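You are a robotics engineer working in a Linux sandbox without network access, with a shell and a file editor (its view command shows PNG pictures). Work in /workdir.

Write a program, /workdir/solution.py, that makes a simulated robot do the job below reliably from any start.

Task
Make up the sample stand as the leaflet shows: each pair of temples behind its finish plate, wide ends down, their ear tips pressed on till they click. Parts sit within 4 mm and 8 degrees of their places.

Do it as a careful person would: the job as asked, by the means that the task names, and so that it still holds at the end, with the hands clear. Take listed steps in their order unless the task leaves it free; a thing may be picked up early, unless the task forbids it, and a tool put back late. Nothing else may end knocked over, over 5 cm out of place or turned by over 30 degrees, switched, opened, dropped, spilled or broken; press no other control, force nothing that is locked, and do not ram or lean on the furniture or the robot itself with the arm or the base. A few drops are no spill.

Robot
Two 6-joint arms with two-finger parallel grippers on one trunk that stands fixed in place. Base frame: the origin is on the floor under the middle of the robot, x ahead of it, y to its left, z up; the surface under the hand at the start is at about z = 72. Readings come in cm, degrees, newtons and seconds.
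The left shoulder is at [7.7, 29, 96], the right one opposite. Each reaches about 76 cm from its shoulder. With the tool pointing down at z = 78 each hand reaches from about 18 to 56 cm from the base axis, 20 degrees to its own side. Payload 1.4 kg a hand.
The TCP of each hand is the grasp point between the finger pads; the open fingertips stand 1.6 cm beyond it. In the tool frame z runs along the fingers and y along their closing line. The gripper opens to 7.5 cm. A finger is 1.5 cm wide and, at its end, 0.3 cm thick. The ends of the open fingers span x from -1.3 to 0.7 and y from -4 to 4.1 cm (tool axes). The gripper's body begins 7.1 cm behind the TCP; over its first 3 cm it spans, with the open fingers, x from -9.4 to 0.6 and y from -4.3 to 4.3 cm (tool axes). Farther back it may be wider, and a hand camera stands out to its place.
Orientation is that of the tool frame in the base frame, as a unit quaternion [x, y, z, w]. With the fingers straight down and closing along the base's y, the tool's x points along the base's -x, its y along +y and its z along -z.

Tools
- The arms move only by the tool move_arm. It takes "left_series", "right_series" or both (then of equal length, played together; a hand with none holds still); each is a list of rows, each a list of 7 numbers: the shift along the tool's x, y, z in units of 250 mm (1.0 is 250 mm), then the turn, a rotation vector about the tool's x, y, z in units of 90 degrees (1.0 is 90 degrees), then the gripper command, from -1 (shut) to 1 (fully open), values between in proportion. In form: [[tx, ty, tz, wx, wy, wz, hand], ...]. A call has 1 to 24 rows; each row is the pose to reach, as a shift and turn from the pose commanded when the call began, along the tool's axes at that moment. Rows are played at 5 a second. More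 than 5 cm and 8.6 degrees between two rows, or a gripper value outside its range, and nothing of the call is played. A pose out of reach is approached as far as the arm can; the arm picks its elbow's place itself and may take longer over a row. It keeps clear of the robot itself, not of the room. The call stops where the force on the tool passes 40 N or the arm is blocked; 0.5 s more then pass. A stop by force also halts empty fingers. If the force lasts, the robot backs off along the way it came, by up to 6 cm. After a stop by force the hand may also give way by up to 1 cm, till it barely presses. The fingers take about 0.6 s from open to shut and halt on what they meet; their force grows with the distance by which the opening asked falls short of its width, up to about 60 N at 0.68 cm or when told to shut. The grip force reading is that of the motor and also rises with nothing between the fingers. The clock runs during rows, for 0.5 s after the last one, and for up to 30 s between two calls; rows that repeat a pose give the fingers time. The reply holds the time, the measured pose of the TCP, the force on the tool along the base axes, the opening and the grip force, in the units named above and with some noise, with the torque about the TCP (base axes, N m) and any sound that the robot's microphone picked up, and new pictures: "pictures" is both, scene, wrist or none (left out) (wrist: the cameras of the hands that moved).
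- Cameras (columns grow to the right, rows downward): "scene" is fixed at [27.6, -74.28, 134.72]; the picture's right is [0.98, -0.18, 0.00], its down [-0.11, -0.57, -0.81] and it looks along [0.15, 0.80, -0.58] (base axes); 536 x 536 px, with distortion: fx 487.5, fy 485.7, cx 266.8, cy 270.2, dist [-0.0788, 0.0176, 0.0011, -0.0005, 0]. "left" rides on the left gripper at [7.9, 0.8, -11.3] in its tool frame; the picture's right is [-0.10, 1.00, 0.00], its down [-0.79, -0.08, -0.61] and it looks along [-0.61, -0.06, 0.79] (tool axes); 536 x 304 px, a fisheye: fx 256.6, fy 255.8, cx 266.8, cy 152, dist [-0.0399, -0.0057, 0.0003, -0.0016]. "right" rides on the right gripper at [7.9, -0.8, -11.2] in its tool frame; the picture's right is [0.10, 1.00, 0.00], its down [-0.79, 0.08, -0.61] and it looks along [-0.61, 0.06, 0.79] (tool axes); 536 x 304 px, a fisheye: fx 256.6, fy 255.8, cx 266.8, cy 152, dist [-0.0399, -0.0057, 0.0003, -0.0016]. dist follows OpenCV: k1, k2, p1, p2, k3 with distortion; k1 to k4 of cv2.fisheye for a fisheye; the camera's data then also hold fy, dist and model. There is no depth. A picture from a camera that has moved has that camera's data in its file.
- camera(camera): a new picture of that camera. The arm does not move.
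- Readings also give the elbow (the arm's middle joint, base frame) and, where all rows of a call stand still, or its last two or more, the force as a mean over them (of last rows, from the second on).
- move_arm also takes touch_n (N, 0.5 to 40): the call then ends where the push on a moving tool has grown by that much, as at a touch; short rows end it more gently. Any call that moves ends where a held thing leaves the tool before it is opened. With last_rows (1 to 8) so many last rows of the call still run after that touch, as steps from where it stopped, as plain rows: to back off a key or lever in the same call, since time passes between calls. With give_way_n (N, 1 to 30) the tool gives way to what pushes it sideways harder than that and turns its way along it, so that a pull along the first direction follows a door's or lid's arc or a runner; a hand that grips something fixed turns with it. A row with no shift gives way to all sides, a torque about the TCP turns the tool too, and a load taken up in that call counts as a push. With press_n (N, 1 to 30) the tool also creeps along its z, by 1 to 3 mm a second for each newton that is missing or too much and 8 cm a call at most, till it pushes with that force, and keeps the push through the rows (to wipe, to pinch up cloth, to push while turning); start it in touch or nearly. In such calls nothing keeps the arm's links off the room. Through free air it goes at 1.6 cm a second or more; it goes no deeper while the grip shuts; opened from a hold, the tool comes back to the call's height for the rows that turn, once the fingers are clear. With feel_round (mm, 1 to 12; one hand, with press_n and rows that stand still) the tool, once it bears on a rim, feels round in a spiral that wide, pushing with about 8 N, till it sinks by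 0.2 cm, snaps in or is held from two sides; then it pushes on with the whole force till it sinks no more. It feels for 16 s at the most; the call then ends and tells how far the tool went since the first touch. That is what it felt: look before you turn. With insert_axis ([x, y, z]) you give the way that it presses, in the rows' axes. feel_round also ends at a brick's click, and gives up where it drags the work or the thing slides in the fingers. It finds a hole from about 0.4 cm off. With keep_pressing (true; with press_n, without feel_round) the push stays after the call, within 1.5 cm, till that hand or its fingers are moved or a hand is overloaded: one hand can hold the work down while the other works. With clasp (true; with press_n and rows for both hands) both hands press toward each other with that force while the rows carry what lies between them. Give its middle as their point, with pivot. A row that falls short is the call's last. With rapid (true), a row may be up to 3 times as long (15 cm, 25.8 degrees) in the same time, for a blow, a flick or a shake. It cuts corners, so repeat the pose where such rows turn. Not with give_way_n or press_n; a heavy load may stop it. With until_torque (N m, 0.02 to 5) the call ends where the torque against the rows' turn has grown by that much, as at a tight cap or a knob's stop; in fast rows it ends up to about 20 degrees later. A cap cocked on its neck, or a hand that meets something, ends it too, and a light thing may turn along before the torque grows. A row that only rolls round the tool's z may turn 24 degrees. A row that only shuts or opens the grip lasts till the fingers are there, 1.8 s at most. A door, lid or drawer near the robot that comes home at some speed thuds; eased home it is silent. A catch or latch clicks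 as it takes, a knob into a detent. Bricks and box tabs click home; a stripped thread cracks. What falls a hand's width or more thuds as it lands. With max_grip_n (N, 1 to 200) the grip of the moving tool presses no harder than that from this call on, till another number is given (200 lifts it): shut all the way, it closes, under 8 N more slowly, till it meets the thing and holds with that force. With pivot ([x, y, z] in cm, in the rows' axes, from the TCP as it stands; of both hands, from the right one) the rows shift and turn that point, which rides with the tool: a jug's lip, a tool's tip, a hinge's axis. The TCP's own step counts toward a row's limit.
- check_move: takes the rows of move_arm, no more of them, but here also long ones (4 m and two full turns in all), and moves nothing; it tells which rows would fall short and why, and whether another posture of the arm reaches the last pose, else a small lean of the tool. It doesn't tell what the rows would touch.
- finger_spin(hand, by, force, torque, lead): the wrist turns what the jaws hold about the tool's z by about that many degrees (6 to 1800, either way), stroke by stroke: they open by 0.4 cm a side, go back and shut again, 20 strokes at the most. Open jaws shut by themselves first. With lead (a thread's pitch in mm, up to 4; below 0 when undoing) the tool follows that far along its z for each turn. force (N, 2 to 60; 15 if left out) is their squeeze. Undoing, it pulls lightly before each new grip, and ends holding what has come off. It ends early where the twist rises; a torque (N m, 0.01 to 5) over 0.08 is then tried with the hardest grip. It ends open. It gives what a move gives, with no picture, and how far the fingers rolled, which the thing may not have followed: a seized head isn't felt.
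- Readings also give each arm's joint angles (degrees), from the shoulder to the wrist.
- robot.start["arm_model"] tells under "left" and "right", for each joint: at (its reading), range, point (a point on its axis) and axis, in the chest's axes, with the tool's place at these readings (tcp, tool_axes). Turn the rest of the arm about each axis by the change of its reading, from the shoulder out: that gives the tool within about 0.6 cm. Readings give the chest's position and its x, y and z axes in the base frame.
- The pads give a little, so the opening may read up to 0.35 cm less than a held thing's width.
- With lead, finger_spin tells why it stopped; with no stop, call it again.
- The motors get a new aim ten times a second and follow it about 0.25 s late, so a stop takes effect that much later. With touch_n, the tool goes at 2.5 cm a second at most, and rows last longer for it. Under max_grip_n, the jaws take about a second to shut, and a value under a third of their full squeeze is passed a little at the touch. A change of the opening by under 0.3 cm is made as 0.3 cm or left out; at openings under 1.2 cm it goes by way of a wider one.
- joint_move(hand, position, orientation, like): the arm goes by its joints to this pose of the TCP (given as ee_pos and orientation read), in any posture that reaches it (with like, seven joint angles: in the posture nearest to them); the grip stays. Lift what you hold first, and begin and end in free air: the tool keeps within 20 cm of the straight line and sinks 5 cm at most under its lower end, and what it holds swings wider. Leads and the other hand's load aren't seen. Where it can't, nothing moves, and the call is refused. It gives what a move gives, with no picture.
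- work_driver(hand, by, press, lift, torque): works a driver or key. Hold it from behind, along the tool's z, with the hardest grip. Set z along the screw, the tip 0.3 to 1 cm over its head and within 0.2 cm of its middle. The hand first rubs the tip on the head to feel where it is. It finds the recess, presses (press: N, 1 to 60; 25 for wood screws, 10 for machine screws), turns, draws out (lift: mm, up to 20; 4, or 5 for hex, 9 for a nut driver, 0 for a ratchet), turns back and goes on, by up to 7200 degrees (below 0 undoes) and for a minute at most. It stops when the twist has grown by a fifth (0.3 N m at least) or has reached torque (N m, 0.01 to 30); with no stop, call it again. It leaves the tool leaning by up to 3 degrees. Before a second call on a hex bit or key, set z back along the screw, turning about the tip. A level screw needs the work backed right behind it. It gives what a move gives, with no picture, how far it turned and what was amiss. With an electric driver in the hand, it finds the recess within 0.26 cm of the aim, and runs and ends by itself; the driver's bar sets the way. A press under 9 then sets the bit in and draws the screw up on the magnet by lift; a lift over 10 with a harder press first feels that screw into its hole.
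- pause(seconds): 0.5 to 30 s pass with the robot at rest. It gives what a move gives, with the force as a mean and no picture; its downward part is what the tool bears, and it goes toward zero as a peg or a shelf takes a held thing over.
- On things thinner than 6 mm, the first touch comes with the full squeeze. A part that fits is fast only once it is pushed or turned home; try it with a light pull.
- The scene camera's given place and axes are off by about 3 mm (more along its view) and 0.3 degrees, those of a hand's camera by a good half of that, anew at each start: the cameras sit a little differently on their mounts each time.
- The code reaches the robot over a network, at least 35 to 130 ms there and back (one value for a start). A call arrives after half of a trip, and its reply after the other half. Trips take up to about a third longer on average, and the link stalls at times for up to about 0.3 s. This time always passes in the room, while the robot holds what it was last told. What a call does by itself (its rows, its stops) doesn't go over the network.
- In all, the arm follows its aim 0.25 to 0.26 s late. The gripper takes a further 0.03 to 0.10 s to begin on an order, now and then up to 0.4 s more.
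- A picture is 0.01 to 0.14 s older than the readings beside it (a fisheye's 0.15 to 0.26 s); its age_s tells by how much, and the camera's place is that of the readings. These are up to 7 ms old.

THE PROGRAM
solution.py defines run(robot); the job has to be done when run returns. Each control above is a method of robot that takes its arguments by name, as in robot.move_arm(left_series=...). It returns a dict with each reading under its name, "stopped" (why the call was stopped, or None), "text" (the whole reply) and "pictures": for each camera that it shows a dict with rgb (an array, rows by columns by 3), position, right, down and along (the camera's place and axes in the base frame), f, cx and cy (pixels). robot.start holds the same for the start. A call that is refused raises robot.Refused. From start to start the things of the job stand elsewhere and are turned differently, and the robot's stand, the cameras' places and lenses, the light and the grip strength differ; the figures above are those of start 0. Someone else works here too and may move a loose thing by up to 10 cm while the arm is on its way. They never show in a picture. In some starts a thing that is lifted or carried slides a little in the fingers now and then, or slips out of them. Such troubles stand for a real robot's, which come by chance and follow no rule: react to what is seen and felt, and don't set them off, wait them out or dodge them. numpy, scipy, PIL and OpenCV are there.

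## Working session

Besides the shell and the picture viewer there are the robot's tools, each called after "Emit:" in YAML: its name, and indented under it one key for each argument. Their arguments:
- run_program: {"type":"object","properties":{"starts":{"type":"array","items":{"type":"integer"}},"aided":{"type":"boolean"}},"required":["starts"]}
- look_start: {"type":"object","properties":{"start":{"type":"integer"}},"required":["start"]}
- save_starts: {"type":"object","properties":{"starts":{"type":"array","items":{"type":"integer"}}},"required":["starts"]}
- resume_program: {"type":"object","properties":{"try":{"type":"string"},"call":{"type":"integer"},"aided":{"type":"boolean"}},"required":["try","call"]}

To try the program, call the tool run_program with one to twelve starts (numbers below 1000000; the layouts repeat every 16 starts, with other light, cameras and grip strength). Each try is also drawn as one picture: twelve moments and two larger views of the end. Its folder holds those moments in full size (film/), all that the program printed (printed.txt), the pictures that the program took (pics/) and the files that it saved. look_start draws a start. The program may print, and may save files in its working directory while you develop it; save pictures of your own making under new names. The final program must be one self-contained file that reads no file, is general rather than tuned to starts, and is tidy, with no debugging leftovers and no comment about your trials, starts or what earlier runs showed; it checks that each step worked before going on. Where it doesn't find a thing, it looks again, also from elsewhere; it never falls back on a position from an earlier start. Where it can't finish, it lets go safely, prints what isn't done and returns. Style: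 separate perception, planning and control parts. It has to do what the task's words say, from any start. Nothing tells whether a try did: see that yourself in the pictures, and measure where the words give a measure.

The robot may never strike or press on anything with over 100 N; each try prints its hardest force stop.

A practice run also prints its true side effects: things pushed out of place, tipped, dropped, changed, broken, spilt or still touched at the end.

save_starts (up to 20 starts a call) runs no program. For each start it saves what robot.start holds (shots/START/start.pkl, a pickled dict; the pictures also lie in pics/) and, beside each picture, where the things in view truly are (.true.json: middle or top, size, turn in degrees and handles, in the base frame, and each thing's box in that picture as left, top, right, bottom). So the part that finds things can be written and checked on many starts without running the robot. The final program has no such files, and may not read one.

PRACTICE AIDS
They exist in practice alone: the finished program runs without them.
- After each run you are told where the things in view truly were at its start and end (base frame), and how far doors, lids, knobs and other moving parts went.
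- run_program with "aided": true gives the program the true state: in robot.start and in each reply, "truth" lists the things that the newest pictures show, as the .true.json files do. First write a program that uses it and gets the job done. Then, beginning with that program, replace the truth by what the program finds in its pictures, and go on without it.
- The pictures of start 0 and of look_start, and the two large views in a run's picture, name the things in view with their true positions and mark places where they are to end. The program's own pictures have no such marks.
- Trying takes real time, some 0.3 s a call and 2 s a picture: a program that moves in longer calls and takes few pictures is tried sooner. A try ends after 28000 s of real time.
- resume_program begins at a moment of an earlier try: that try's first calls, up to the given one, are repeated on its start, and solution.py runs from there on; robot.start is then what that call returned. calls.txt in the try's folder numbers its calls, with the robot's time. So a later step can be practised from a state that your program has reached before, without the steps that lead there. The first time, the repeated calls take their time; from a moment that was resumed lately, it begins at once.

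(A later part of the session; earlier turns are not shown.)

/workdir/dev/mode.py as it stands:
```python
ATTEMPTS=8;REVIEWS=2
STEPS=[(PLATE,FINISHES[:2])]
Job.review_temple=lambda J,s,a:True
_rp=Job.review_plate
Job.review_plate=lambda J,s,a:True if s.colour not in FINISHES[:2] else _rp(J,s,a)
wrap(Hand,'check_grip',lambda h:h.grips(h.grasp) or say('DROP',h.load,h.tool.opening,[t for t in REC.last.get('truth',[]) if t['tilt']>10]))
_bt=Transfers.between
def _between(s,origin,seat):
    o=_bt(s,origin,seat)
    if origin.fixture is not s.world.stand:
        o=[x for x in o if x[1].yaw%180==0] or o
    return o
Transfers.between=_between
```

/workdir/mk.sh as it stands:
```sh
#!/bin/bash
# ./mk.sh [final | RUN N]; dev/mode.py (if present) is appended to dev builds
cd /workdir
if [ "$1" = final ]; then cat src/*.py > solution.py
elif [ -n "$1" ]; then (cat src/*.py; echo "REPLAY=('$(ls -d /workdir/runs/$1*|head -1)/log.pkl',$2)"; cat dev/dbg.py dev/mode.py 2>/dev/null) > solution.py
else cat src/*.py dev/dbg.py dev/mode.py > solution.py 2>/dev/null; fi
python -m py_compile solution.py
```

Emit:
run_program:
  starts: [213,101,21,216]
  aided: true

```text
start 213: the program ran to its end; ended at 580 s after 317 calls; force stops 0; side effects: none; picture: runs/043_start213/film.png
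truly, at the start (base frame, cm): sample stand middle [64.0, 3.4, 73.9], turned -85.0 degrees; gold finish plate middle [69.2, -20.5, 74.8], turned -115.0 degrees; gold temple middle [50.4, 22.3, 78.4], turned -75.0 degrees; gold temple middle [47.4, 18.1, 78.4], turned -75.0 degrees; nickel finish plate middle [65.6, -18.8, 74.8], turned -115.0 degrees; nickel temple middle [46.0, 24.4, 78.4], turned -75.0 degrees; nickel temple middle [52.1, 16.1, 78.4], turned -75.0 degrees; copper finish plate middle [66.9, -25.3, 74.8], turned -115.0 degrees; copper temple middle [48.2, 15.1, 78.4], turned -75.0 degrees; copper temple middle [49.5, 25.4, 78.4], turned -75.0 degrees; black finish plate middle [63.3, -23.6, 74.8], turned -115.0 degrees; black temple middle [51.2, 19.2, 78.4], turned -75.0 degrees; black temple middle [46.9, 21.3, 78.4], turned -75.0 degrees; brown ear tip middle [42.6, -16.8, 76.0], turned -98.0 degrees; brown ear tip middle [46.1, -20.5, 76.0], turned -98.0 degrees; blue ear tip middle [47.0, -14.2, 76.0], turned -98.0 degrees
truly, at the end (base frame, cm): sample stand middle [54.5, -4.5, 73.9], turned -85.0 degrees; gold finish plate middle [51.0, 6.1, 75.6], turned -86.0 degrees; gold temple middle [50.4, 22.3, 78.4], turned -75.0 degrees; gold temple middle [47.4, 18.1, 78.4], turned -75.0 degrees; nickel finish plate middle [51.6, -1.2, 75.6], turned -85.0 degrees; nickel temple middle [46.0, 24.4, 78.4], turned -75.0 degrees; nickel temple middle [52.1, 16.1, 78.4], turned -75.0 degrees; copper finish plate middle [66.9, -25.3, 74.8], turned -115.0 degrees; copper temple middle [48.2, 15.1, 78.4], turned -75.0 degrees; copper temple middle [49.5, 25.4, 78.4], turned -75.0 degrees; black finish plate middle [63.3, -23.6, 74.8], turned -115.0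 degrees; black temple middle [51.2, 19.2, 78.4], turned -75.0 degrees; black temple middle [46.9, 21.3, 78.4], turned -75.0 degrees; brown ear tip middle [42.6, -16.8, 76.0], turned -98.0 degrees; brown ear tip middle [46.1, -20.5, 76.0], turned -98.0 degrees; blue ear tip middle [47.0, -14.2, 76.0], turned -98.0 degrees

start 101: the program ran to its end; ended at 763 s after 467 calls; force stops 0; side effects: none; picture: runs/043_start101/film.png
truly, at the start (base frame, cm): sample stand middle [64.0, 3.4, 73.9], turned -85.0 degrees; gold finish plate middle [69.2, -20.5, 74.8], turned -115.0 degrees; gold temple middle [50.4, 22.3, 78.4], turned -75.0 degrees; gold temple middle [47.4, 18.1, 78.4], turned -75.0 degrees; nickel finish plate middle [65.6, -18.8, 74.8], turned -115.0 degrees; nickel temple middle [46.0, 24.4, 78.4], turned -75.0 degrees; nickel temple middle [52.1, 16.1, 78.4], turned -75.0 degrees; copper finish plate middle [66.9, -25.3, 74.8], turned -115.0 degrees; copper temple middle [48.2, 15.1, 78.4], turned -75.0 degrees; copper temple middle [49.5, 25.4, 78.4], turned -75.0 degrees; black finish plate middle [63.3, -23.6, 74.8], turned -115.0 degrees; black temple middle [51.2, 19.2, 78.4], turned -75.0 degrees; black temple middle [46.9, 21.3, 78.4], turned -75.0 degrees; brown ear tip middle [42.6, -16.8, 76.0], turned -98.0 degrees; brown ear tip middle [46.1, -20.5, 76.0], turned -98.0 degrees; blue ear tip middle [47.0, -14.2, 76.0], turned -98.0 degrees
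truly, at the end (base frame, cm): sample stand middle [54.0, -3.7, 73.9], turned -79.0 degrees; gold finish plate middle [49.4, 6.3, 75.6], turned -79.0 degrees; gold temple middle [50.4, 22.3, 78.4], turned -75.0 degrees; gold temple middle [47.4, 18.1, 78.4], turned -75.0 degrees; nickel finish plate middle [50.8, -0.7, 75.6], turned -80.0 degrees; nickel temple middle [46.0, 24.4, 78.4], turned -75.0 degrees; nickel temple middle [52.1, 16.1, 78.4], turned -75.0 degrees; copper finish plate middle [66.9, -25.3, 74.8], turned -115.0 degrees; copper temple middle [48.2, 15.1, 78.4], turned -75.0 degrees; copper temple middle [49.5, 25.4, 78.4], turned -75.0 degrees; black finish plate middle [63.3, -23.6, 74.8], turned -115.0 degrees; black temple middle [51.2, 19.2, 78.4], turned -75.0 degrees; black temple middle [46.9, 21.3, 78.4], turned -75.0 degrees; brown ear tip middle [41.7, -17.0, 76.0], turned -96.0 degrees; brown ear tip middle [45.3, -20.6, 76.0], turned -96.0 degrees; blue ear tip middle [46.0, -14.3, 76.0], turned -97.0 degrees

start 21: the program ran to its end; ended at 549 s after 308 calls; force stops 0; side effects: none; picture: runs/043_start21/film.png
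truly, at the start (base frame, cm): sample stand middle [64.0, 3.4, 73.9], turned -85.0 degrees; gold finish plate middle [69.2, -20.5, 74.8], turned -115.0 degrees; gold temple middle [50.4, 22.3, 78.4], turned -75.0 degrees; gold temple middle [47.4, 18.1, 78.4], turned -75.0 degrees; nickel finish plate middle [65.6, -18.8, 74.8], turned -115.0 degrees; nickel temple middle [46.0, 24.4, 78.4], turned -75.0 degrees; nickel temple middle [52.1, 16.1, 78.4], turned -75.0 degrees; copper finish plate middle [66.9, -25.3, 74.8], turned -115.0 degrees; copper temple middle [48.2, 15.1, 78.4], turned -75.0 degrees; copper temple middle [49.5, 25.4, 78.4], turned -75.0 degrees; black finish plate middle [63.3, -23.6, 74.8], turned -115.0 degrees; black temple middle [51.2, 19.2, 78.4], turned -75.0 degrees; black temple middle [46.9, 21.3, 78.4], turned -75.0 degrees; brown ear tip middle [42.6, -16.8, 76.0], turned -98.0 degrees; brown ear tip middle [46.1, -20.5, 76.0], turned -98.0 degrees; blue ear tip middle [47.0, -14.2, 76.0], turned -98.0 degrees
truly, at the end (base frame, cm): sample stand middle [53.5, -3.0, 73.9], turned -75.0 degrees; gold finish plate middle [48.1, 6.7, 75.6], turned -76.0 degrees; gold temple middle [50.4, 22.3, 78.4], turned -75.0 degrees; gold temple middle [47.4, 18.1, 78.4], turned -75.0 degrees; nickel finish plate middle [50.0, -0.2, 75.6], turned -76.0 degrees; nickel temple middle [46.0, 24.4, 78.4], turned -75.0 degrees; nickel temple middle [52.1, 16.1, 78.4], turned -75.0 degrees; copper finish plate middle [66.9, -25.3, 74.8], turned -115.0 degrees; copper temple middle [48.2, 15.1, 78.4], turned -75.0 degrees; copper temple middle [49.5, 25.4, 78.4], turned -75.0 degrees; black finish plate middle [63.3, -23.6, 74.8], turned -115.0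 degrees; black temple middle [51.2, 19.2, 78.4], turned -75.0 degrees; black temple middle [46.9, 21.3, 78.4], turned -75.0 degrees; brown ear tip middle [42.4, -16.9, 76.0], turned -97.0 degrees; brown ear tip middle [46.0, -20.5, 76.0], turned -97.0 degrees; blue ear tip middle [46.7, -14.2, 76.0], turned -97.0 degrees

start 216: the program ran to its end; ended at 580 s after 336 calls; force stops 0; side effects: none; picture: runs/043_start216/film.png
truly, at the start (base frame, cm): sample stand middle [63.2, -2.8, 73.9], turned -85.0 degrees; gold finish plate middle [66.8, -26.3, 74.8], turned -71.0 degrees; gold temple middle [51.5, 22.8, 78.4], turned -86.0 degrees; gold temple middle [47.7, 19.4, 78.4], turned -86.0 degrees; nickel finish plate middle [63.1, -27.7, 74.8], turned -71.0 degrees; nickel temple middle [47.7, 25.8, 78.4], turned -86.0 degrees; nickel temple middle [51.9, 16.4, 78.4], turned -86.0 degrees; copper finish plate middle [68.6, -31.4, 74.8], turned -71.0 degrees; copper temple middle [47.9, 16.2, 78.4], turned -86.0 degrees; copper temple middle [51.3, 26.0, 78.4], turned -86.0 degrees; black finish plate middle [64.9, -32.8, 74.8], turned -71.0 degrees; black temple middle [51.7, 19.6, 78.4], turned -86.0 degrees; black temple middle [47.9, 22.6, 78.4], turned -86.0 degrees; brown ear tip middle [45.4, -17.1, 76.0], turned -67.0 degrees; brown ear tip middle [50.4, -18.5, 76.0], turned -67.0 degrees; blue ear tip middle [47.9, -12.6, 76.0], turned -67.0 degrees
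truly, at the end (base frame, cm): sample stand middle [56.7, -5.2, 73.9], turned -72.0 degrees; gold finish plate middle [50.9, 4.2, 75.6], turned -73.0 degrees; gold temple middle [51.5, 22.8, 78.4], turned -86.0 degrees; gold temple middle [47.7, 19.4, 78.4], turned -86.0 degrees; nickel finish plate middle [53.1, -2.6, 75.6], turned -72.0 degrees; nickel temple middle [47.7, 25.8, 78.4], turned -86.0 degrees; nickel temple middle [51.9, 16.4, 78.4], turned -86.0 degrees; copper finish plate middle [68.6, -31.4, 74.8], turned -71.0 degrees; copper temple middle [47.9, 16.2, 78.4], turned -86.0 degrees; copper temple middle [51.3, 26.0, 78.4], turned -86.0 degrees; black finish plate middle [64.9, -32.8, 74.8], turned -71.0 degrees; black temple middle [51.7, 19.6, 78.4], turned -86.0 degrees; black temple middle [47.9, 22.6, 78.4], turned -86.0 degrees; brown ear tip middle [45.4, -17.1, 76.0], turned -67.0 degrees; brown ear tip middle [50.4, -18.5, 76.0], turned -67.0 degrees; blue ear tip middle [47.9, -12.6, 76.0], turned -67.0 degrees
```

```bash
cd /workdir; cp dev/solution_042.py solution.py; for s in 213 101 21 216; do echo "== $s"; grep -n "Trying\|Giving\|DROP\|pick\|PICK" runs/043_start$s/printed.txt | cut -c1-170 | head -24; done
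```

```text
== 213
== 101
== 21
== 216
```

```bash
cd /workdir; wc -l runs/043_start*/printed.txt; cut -c1-200 runs/043_start213/printed.txt | head -120
```

```text
0 runs/043_start101/printed.txt
0 runs/043_start21/printed.txt
0 runs/043_start213/printed.txt
0 runs/043_start216/printed.txt
0 total
```

```bash
cd /workdir; ls runs/043_start213 | grep -v "^o[0-9]" ; cat sh.sh; for s in 213 101 21 216; do echo "== $s"; cat runs/043_start$s/*.txt | grep -a "Trying\|Giving\|DROP\|pick\|PICK" | cut -c1-170 | head -24; done
```

```text
calls.txt
dev.txt
film
film.png
log.pkl
pics
printed.txt
solution.py
#!/bin/bash
# sh.sh RUN PATTERN AFTER [BEFORE]: compact dev.txt
grep -m1 -B${4:-0} -A$3 "$2" runs/$1*/dev.txt | cut -c1-220 | sed -E 's/ (sta|tem|ear|pla) [0-9]+,[0-9]+\/[0-9]+//g; s/\| mv \[[^]]*\]//'
== 213
Trying again: the stand does not follow the fingers
Trying again: the stand does not follow the fingers
Trying again: the stand does not follow the fingers
Trying again: the stand does not follow the fingers
[213 432s] PICK gold plate right hand, yaw 90, pitch 48, depth 1.15
[228 456s] picked w 3.87 off [-0.1  -0.01  0.17] [ 0.2  -0.5   0.06]
[254 489s] PICK nickel plate right hand, yaw 180, pitch 48, depth 1.15
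[277 514s] picked w 0.18 off [0.13 0.01 0.12] [-0.07 -0.68  0.  ]
== 101
Trying again: the stand does not follow the fingers
Trying again: the stand does not follow the fingers
[153 319s] PICK gold plate right hand, yaw 180, pitch 60, depth 1.15
[166 343s] picked w 0.19 off [0.22 0.04 0.18] [-1.45 -0.04 -1.93]
Trying again: the gold plate went past its place
[368 619s] PICK gold plate right hand, yaw 90, pitch 32, depth 1.15
[380 643s] picked w 3.86 off [ 0.06 -0.04  0.03] [ 0.7  -1.73  0.23]
[412 681s] PICK nickel plate right hand, yaw 180, pitch 48, depth 1.15
[423 698s] picked w 0.19 off [-0.14 -0.01  0.21] [ 0.22 -3.13 -0.01]
== 21
Trying again: the stand does not follow the fingers
Trying again: the stand does not follow the fingers
Trying again: the stand does not follow the fingers
[170 348s] PICK gold plate right hand, yaw 180, pitch 56, depth 1.15
Trying again: the right hand does not reach that far
[184 375s] PICK gold plate right hand, yaw 90, pitch 44, depth 1.15
[202 401s] picked w 3.88 off [ 0.26  0.01 -0.11] [0.4  4.79 0.58]
[242 450s] PICK nickel plate right hand, yaw 180, pitch 48, depth 1.15
[255 472s] picked w 0.18 off [ 0.1   0.01 -0.02] [ 0.24 -1.94  0.3 ]
== 216
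[98 213s] PICK gold plate right hand, yaw 90, pitch 44, depth 1.15
[112 237s] picked w 3.88 off [-0.06 -0.05 -0.01] [ 1.04  1.31 -0.32]
Trying again: the stand is not where it was
[228 413s] PICK gold plate right hand, yaw 90, pitch 52, depth 1.15
Trying again: the gold plate is not to be seen where it should be
[244 446s] PICK gold plate right hand, yaw 90, pitch 40, depth 1.15
[261 469s] picked w 3.88 off [-0.42  0.01  0.21] [-0.36 -9.8  -0.33]
[282 497s] PICK nickel plate right hand, yaw 90, pitch 36, depth 1.15
[299 519s] picked w 3.88 off [-0.03  0.01  0.06] [ 0.1  -1.13  0.48]
```

```bash
cd /workdir; ./sh.sh 043_start101 "166 343s" 62 | cut -c1-200
```

```text
[166 343s] picked w 0.19 off [0.22 0.04 0.18] [-1.45 -0.04 -1.93]
[166 343s] PLACE gold plate stand [ 3.6 -2.6  2. ] copper
  173 l  68/64 T-e [ 1.2  3.1 -0.3] tilt 1(2) z 76.2
  173 r  55/70 T-e [ 0.1  1.7 -0. ] tilt 1(1) z 76.2
  176 l  67/64 T-e [-1.2 -0.3 -1.3] tilt 1(0) z 75.2
  176 r  69/26 T-e [ 0.1  1.1 -0.7] tilt 1(1) z 75.2
  179 l  64/64 T-e [-0.6  1.  -0.7] tilt 1(2) z 75.2
  179 r  63/26 T-e [-0.6  1.1 -0.2] tilt 1(2) z 75.2
  187 l  66/63 T-e [-1.   1.2 -0.8] tilt 1(2) z 75.0
  187 r  70/26 T-e [-1.   1.5 -0.2] tilt 1(2) z 75.0
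  195 l  65/63 T-e [-1.   0.4 -0.6] tilt 1(3) z 75.0
  195 r  63/26 T-e [-0.6  0.9 -0.3] tilt 1(3) z 75.0
  203 l  65/63 T-e [-0.3  1.5 -0.3] tilt 1(3) z 75.1
  203 r  61/26 T-e [-0.4  1.4  0. ] tilt 1(3) z 75.1
  211 l  64/63 T-e [-0.4  1.4 -0.3] tilt 1(3) z 75.1
  211 r  65/26 T-e [-0.4  1.6  0. ] tilt 1(3) z 75.1
   hover [0. 0.] foot [0.01 0.23 0.4 ]
[214 407s] press [1.2  1.2  5.   0.   0.   0.15]
  218 l  59/42 T-e [1.1 3.  0.2] tilt 0(3) z 74.6
  218 r  48/42 T-e [ 0.2  2.1 -0.5] tilt 0(4) z 74.6
   dip False foot [-0.11 -0.08 -0.14]
  222 l  63/63 T-e [-0.6  0.8 -0.6] tilt 4(1) z 75.1
  222 r  69/26 T-e [-0.1  1.1 -0.1] tilt 4(1) z 75.1
  230 l  63/63 T-e [-0.7  1.  -0.8] tilt 3(1) z 75.0
  230 r  60/26 T-e [-0.2  1.5 -0.6] tilt 3(1) z 75.0
  233 l  66/63 T-e [-0.7  0.9 -1. ] tilt 3(1) z 75.0
  233 r  54/46 T-e [-0.6  1.  -0.6] tilt 3(1) z 75.0
  241 l  66/63 T-e [-0.8  0.9 -1.1] tilt 3(1) z 74.9
  241 r  47/46 T-e [-0.3  1.2 -0.6] tilt 3(1) z 74.9
   hover [-0.01  0.05] foot [0.05 0.25 0.26]
[244 448s] press [1.2  1.2  5.   0.   0.   0.15]
  248 l  56/36 T-e [2.2 3.8 1.2] tilt 2(2) z 74.0
  248 r  30/39 T-e [2.2 3.8 1.2] tilt 2(2) z 74.0
  249 r  30/39 T-e [ 1.   0.6 -0.1] tilt 2(2) z 74.0
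   dip False foot [-0.3  -0.07 -0.69]
Trying again: the gold plate went past its place
[253 463s] PLACE gold plate stand [ 3.6 -2.6  2. ] copper
  257 l  57/59 T-e [-6.   1.2  1.9] tilt 1(1) z 76.3
  260 l  69/62 T-e [-1.6  0.3 -0.7] tilt 1(0) z 76.3
  260 r  66/56 T-e [-1.   1.7 -0.6] tilt 1(1) z 76.3
  263 l  66/62 T-e [ 0.2  1.4 -0.8] tilt 3(0) z 74.8
  263 r  44/70 T-e [-0.6  1.3 -0.1] tilt 3(1) z 74.8
  271 l  63/63 T-e [-0.5  1.1 -1.4] tilt 1(2) z 75.0
  271 r  50/70 T-e [-0.   1.5 -0.9] tilt 1(2) z 75.0
  279 l  64/62 T-e [-0.6  0.5 -1.3] tilt 1(2) z 75.0
  279 r  50/74 T-e [-0.2  1.1 -0.9] tilt 1(3) z 75.0
  287 l  60/62 T-e [ 0.1  1.4 -1.1] tilt 2(2) z 74.9
  287 r  52/74 T-e [ 0.5  1.8 -0.5] tilt 2(3) z 74.9
  295 l  59/62 T-e [-0.5  0.5 -0.4] tilt 2(3) z 75.0
  295 r  52/74 T-e [ 0.   1.  -0.1] tilt 2(3) z 75.0
  303 l  62/63 T-e [-0.3  0.4 -1.3] tilt 2(2) z 75.0
  303 r  45/74 T-e [ 0.2  0.7 -1. ] tilt 2(2) z 75.0
  311 l  57/63 T-e [-1.   0.8 -1.3] tilt 2(3) z 75.0
  311 r  50/74 T-e [-0.3  1.5 -1.2] tilt 2(3) z 75.0
  319 l  62/63 T-e [-0.2  1.2 -0.6] tilt 4(1) z 75.0
  319 r  59/66 T-e [-0.3  1.5 -0.6] tilt 4(1) z 75.0
  327 l  62/63 T-e [-0.2  1.  -1.4] tilt 4(1) z 74.9
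  327 r  62/61 T-e [ 0.4  1.2 -1. ] tilt 4(1) z 74.9
   hover [0. 0.] foot [0.07 0.26 0.3 ]
[330 571s] press [1.2  1.2  5.   0.   0.   0.15]
  334 l  53/57 T-e [ 2.2  1.8 -1.2] tilt 1(4) z 74.8
  334 r  51/54 T-e [ 1.1  1.1 -1. ] tilt 1(4) z 74.8
   dip False foot [-0.61  0.15  0.09]
```

```bash
cd /workdir; ./sh.sh 043_start216 "112 237s" 100 | cut -c1-170
```

```text
[112 237s] picked w 3.88 off [-0.06 -0.05 -0.01] [ 1.04  1.31 -0.32]
[112 237s] PLACE gold plate stand [-10.8  -2.6   2. ] gold
  117 l  49/57 T-e [  1.7 -63.6  -0.7] tilt 2(4) z 75.9
  117 r  81/64 T-e [  1.7 -63.6  -0.7] tilt 2(4) z 75.9
  118 r  80/64 T-e [  1.7 -63.7  -0.7] tilt 2(4) z 75.9
Trying again: the stand is not where it was
  126 l   
[126 270s] locate left stand True [ 62.77  -4.29 -75.13]
[126 270s] PLACE gold plate plate rack [-2.7  2.   1.2] None
  134 l  48/37 34/64 33/10 T-e [-2.1 -1.7 -0.2] tilt 2(2) z 75.5
  137 l  54/41 42/64 18/49 T-e [-3.8 -3.2  0.9] tilt 2(2) z 75.5
  137 r  82/64 48/54 67/61 T-e [ 0.8 -2.7  1.1] tilt 2(3) z 75.5
  142 l  50/41 44/64 25/16 T-e [-2.2 -1.7  0.9] tilt 0(1) z 74.5
  142 r  79/42 64/54 53/58 T-e [ 0.2 -1.8  1.1] tilt 0(1) z 74.5
  150 l  48/41 40/64 36/22 T-e [-2.5 -1.8  0.7] tilt 1(1) z 74.2
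  150 r  78/38 68/54 54/58 T-e [-0.1 -0.9  1. ] tilt 1(2) z 74.2
  155 l  50/41 42/62 34/21 T-e [-1.8 -1.6 -0.1] tilt 1(2) z 74.2
  155 r  80/40 66/52 56/57 T-e [ 0.8 -0.7  0.6] tilt 1(2) z 74.2
  160 l  48/41 39/62 33/23 T-e [-1.8 -1.1  0.1] tilt 2(2) z 74.3
  160 r  80/40 63/52 55/57 T-e [ 0.2 -0.8  0.7] tilt 2(2) z 74.3
  164 l  47/41 39/62 35/24 T-e [-2.5 -1.4 -0.1] tilt 1(3) z 74.3
  164 r  81/40 63/52 54/56 T-e [ 0.7 -0.7  0.7] tilt 1(3) z 74.3
  174 l  40/41 38/61 37/22 T-e [-2.2 -2.   0.6] tilt 3(2) z 74.3
  174 r  82/40 58/52 57/55 T-e [ 0.8 -1.9  1. ] tilt 3(2) z 74.3
   hover [0. 0.] foot [0.06 0.14 0.45]
  177 l  30/14 39/61 - T-e [-1.9 -1.7  0.9] tilt 3(3) z 73.3
  177 r  78/32 58/52 63/54 T-e [ 0.8 -1.5  0.9] tilt 3(3) z 73.3
   dip True foot [-0.05 -0.19 -0.64]
  180 l  22/14 42/61 - T-e [-2.4 -1.7  0.5] tilt 5(1) z 73.2
  180 r  76/32 56/52 69/53 T-e [ 0.9 -1.7  0.9] tilt 5(1) z 73.2
   home foot [-0.07 -0.17 -0.74]
  183 r  11/42 T-e [ 0.6 -3.9 -0. ] tilt 13(1) z 73.2
[183 331s] placed [-1.16  0.18  0.01] cpu 64
[183 331s] SLIDE STAND right 3.0 [-0.   -3.22  4.09] 8 [ 62.87  -4.66 -74.96] [ 55.87  -4.66 -69.96]
  190 r  64/482 
  195 r  64/465 
[198 358s] press [1.2  1.2  5.   0.   0.   0.15]
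[200 364s] press [0 0 4 0 0 0]
  223 l   
[223 398s] locate left stand True [ 56.39  -5.39 -72.62]
  225 l   
  228 r   
[228 413s] PICK gold plate right hand, yaw 90, pitch 52, depth 1.15
  231 r  11/40 11/40 63/54 T-e [ 1.2 -4.6 -0. ] tilt 13(0) z 73.2
  236 r  16/42 16/42 67/54 T-e [ 1.2 -4.  -0. ] tilt 13(0) z 73.2
  238 r  5/33 5/33 48/54 T-e [-0.4 -2.9 -0. ] tilt 13(0) z 73.2
Trying again: the gold plate is not to be seen where it should be
[244 446s] PICK gold plate right hand, yaw 90, pitch 40, depth 1.15
  247 r  46/48 46/48 67/54 T-e [-0.1  1.4  0.2] tilt 13(3) z 73.2
  251 r  43/46 43/46 66/54 T-e [-0.5  1.9  0.3] tilt 13(3) z 73.2
  253 r  19/38 19/38 53/54 T-e [-0.6  2.2  0.3] tilt 13(3) z 73.2
  258 r  38/40 T-e [-0.5  2.   0.3] tilt 13(3) z 73.2
  261 r  65/64 T-e [ 0.3 -1.1  0.8] tilt 12(12) z 75.4
[261 469s] picked w 3.88 off [-0.42  0.01  0.21] [-0.36 -9.8  -0.33]
[261 469s] PLACE gold plate stand [-10.8  -2.6   2. ] gold
  265 l  41/40 T-e [ 3.6 -1.4 -1.8] tilt 1(0) z 76.1
  265 r  65/65 T-e [ 0.4 -1.2 -0.2] tilt 1(1) z 76.1
  268 l  45/40 T-e [ 1.2 -1.2 -0.2] tilt 2(1) z 75.4
  268 r  62/65 T-e [ 0.8 -0.9  0.4] tilt 2(1) z 75.4
  272 l  48/40 T-e [-0.1 -1.7  0.1] tilt 1(1) z 75.3
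  272 r  64/65 T-e [-0.1 -1.   0.1] tilt 1(1) z 75.3
   hover [0. 0.] foot [-0.07  0.16  0.49]
  276 l  22/12 T-e [ 0.2 -1.7 -0.4] tilt 1(0) z 74.0
  276 r  48/43 T-e [ 0.6 -1.3 -0. ] tilt 1(0) z 74.0
   dip True foot [ 0.03  0.02 -0.8 ]
  279 l  25/12 T-e [ 1.1 -2.1 -0.2] tilt 1(0) z 74.0
  279 r  48/43 T-e [ 0.7 -1.7  0.2] tilt 1(0) z 74.0
   home foot [ 0.02  0.06 -0.82]
  282 r  49/52 T-e [ 0.6 -1.   0. ] tilt 0(0) z 74.0
[282 497s] placed [-0.2   0.18 -0.3 ] cpu 80
[282 497s] PICK nickel plate right hand, yaw 90, pitch 36, depth 1.15
  285 r  62/54 62/54 51/64 T-e [0.6 0.2 0.2] tilt 0(2) z 73.2
  288 r  60/54 60/54 56/64 T-e [0.7 0.  0.2] tilt 0(2) z 73.2
  290 r  52/54 52/54 54/57 T-e [ 0.8 -0.2  0.2] tilt 0(3) z 73.2
  294 r  54/54 T-e [0.9 0.2 0.3] tilt 0(3) z 73.2
  299 r  31/64 T-e [ 0.1 -0.6  0.5] tilt 1(3) z 75.4
[299 519s] picked w 3.88 off [-0.03  0.01  0.06] [ 0.1  -1.13  0.48]
[299 519s] PLACE nickel plate stand [-3.6 -2.6  2. ] nickel
  303 l  15/41 T-e [ 2.2 -0.7 -2. ] tilt 4(0) z 76.2
  303 r  71/66 T-e [-0.2  0.4 -1.1] tilt 4(1) z 76.2
  306 l  19/41 T-e [-0.   0.4 -1.4] tilt 5(1) z 75.2
  306 r  56/66 T-e [ 0.   0.6 -0.9] tilt 5(1) z 75.2
  309 l  13/41 T-e [-0.  -0.6 -1.2] tilt 4(0) z 75.2
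  309 r  57/66 T-e [ 0.7 -0.1 -0.6] tilt 4(1) z 75.2
   hover [0. 0.] foot [-0.06  0.15  0.46]
  314 l  10/14 T-e [ 0.3  0.6 -0.1] tilt 4(1) z 74.2
  314 r  44/46 T-e [ 0.6  0.5 -0.8] tilt 4(1) z 74.2
   dip True foot [ 0.02 -0.05 -0.52]
  317 l  9/15 T-e [ 0.7  0.4 -1.1] tilt 3(0) z 74.0
  317 r  40/44 T-e [ 0.6  0.9 -0.8] tilt 3(0) z 74.0
   home foot [ 0.02 -0.06 -0.72]
  320 r  37/52 T-e [ 0.5 -0.4  0. ] tilt 0(0) z 74.0
[320 547s] placed [ 0.41 -0.23 -0.32] cpu 85
  322 l  57/61 T-e [ 0.9 -0.9  0. ] tilt 0(0) z 74.0
  325 r  65/61 T-e [ 0.9 -1.1 -0. ] tilt 0(0) z 74.0
[325 555s] LEAN gold plate [-0.37] plate [ 0.7 -0.1]/0y-1
  327 l  29/61 T-e [0.4 1.1 0.1] tilt 0(6) z 74.0
  329 r  41/61 T-e [ 0.4 -0.2 -0.1] tilt 0(2) z 74.0
[329 562s] LEAN nickel plate [1.58] plate [ 0.1 -0.2]/0y0
[336 580s] END cpu 88
```

```bash
cd /workdir; ./mk.sh final; cp solution.py dev/solution_044.py; diff dev/solution_042.py solution.py; grep -n "truth\|open(\|pickle\|REC\b" solution.py
```

```text
749a750,753
>     def edge_on(self, eye):
>         """Whether it is a plate that an eye sees at so flat an angle that its colour does not show."""
>         return self.kind is PLATE and abs(unit(apply(inverse(self.world), eye))[1]) < 0.25
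> 
1797a1802
>         """Looks, and makes sure that a part is there, if the view can tell."""
1799c1804
<         if support and support.count >= 15 and support.mean < 0.1:
---
>         if support and support.count >= 15 and support.mean < 0.1 and not part.edge_on(self.eye_at(self.arm.joints)):
```

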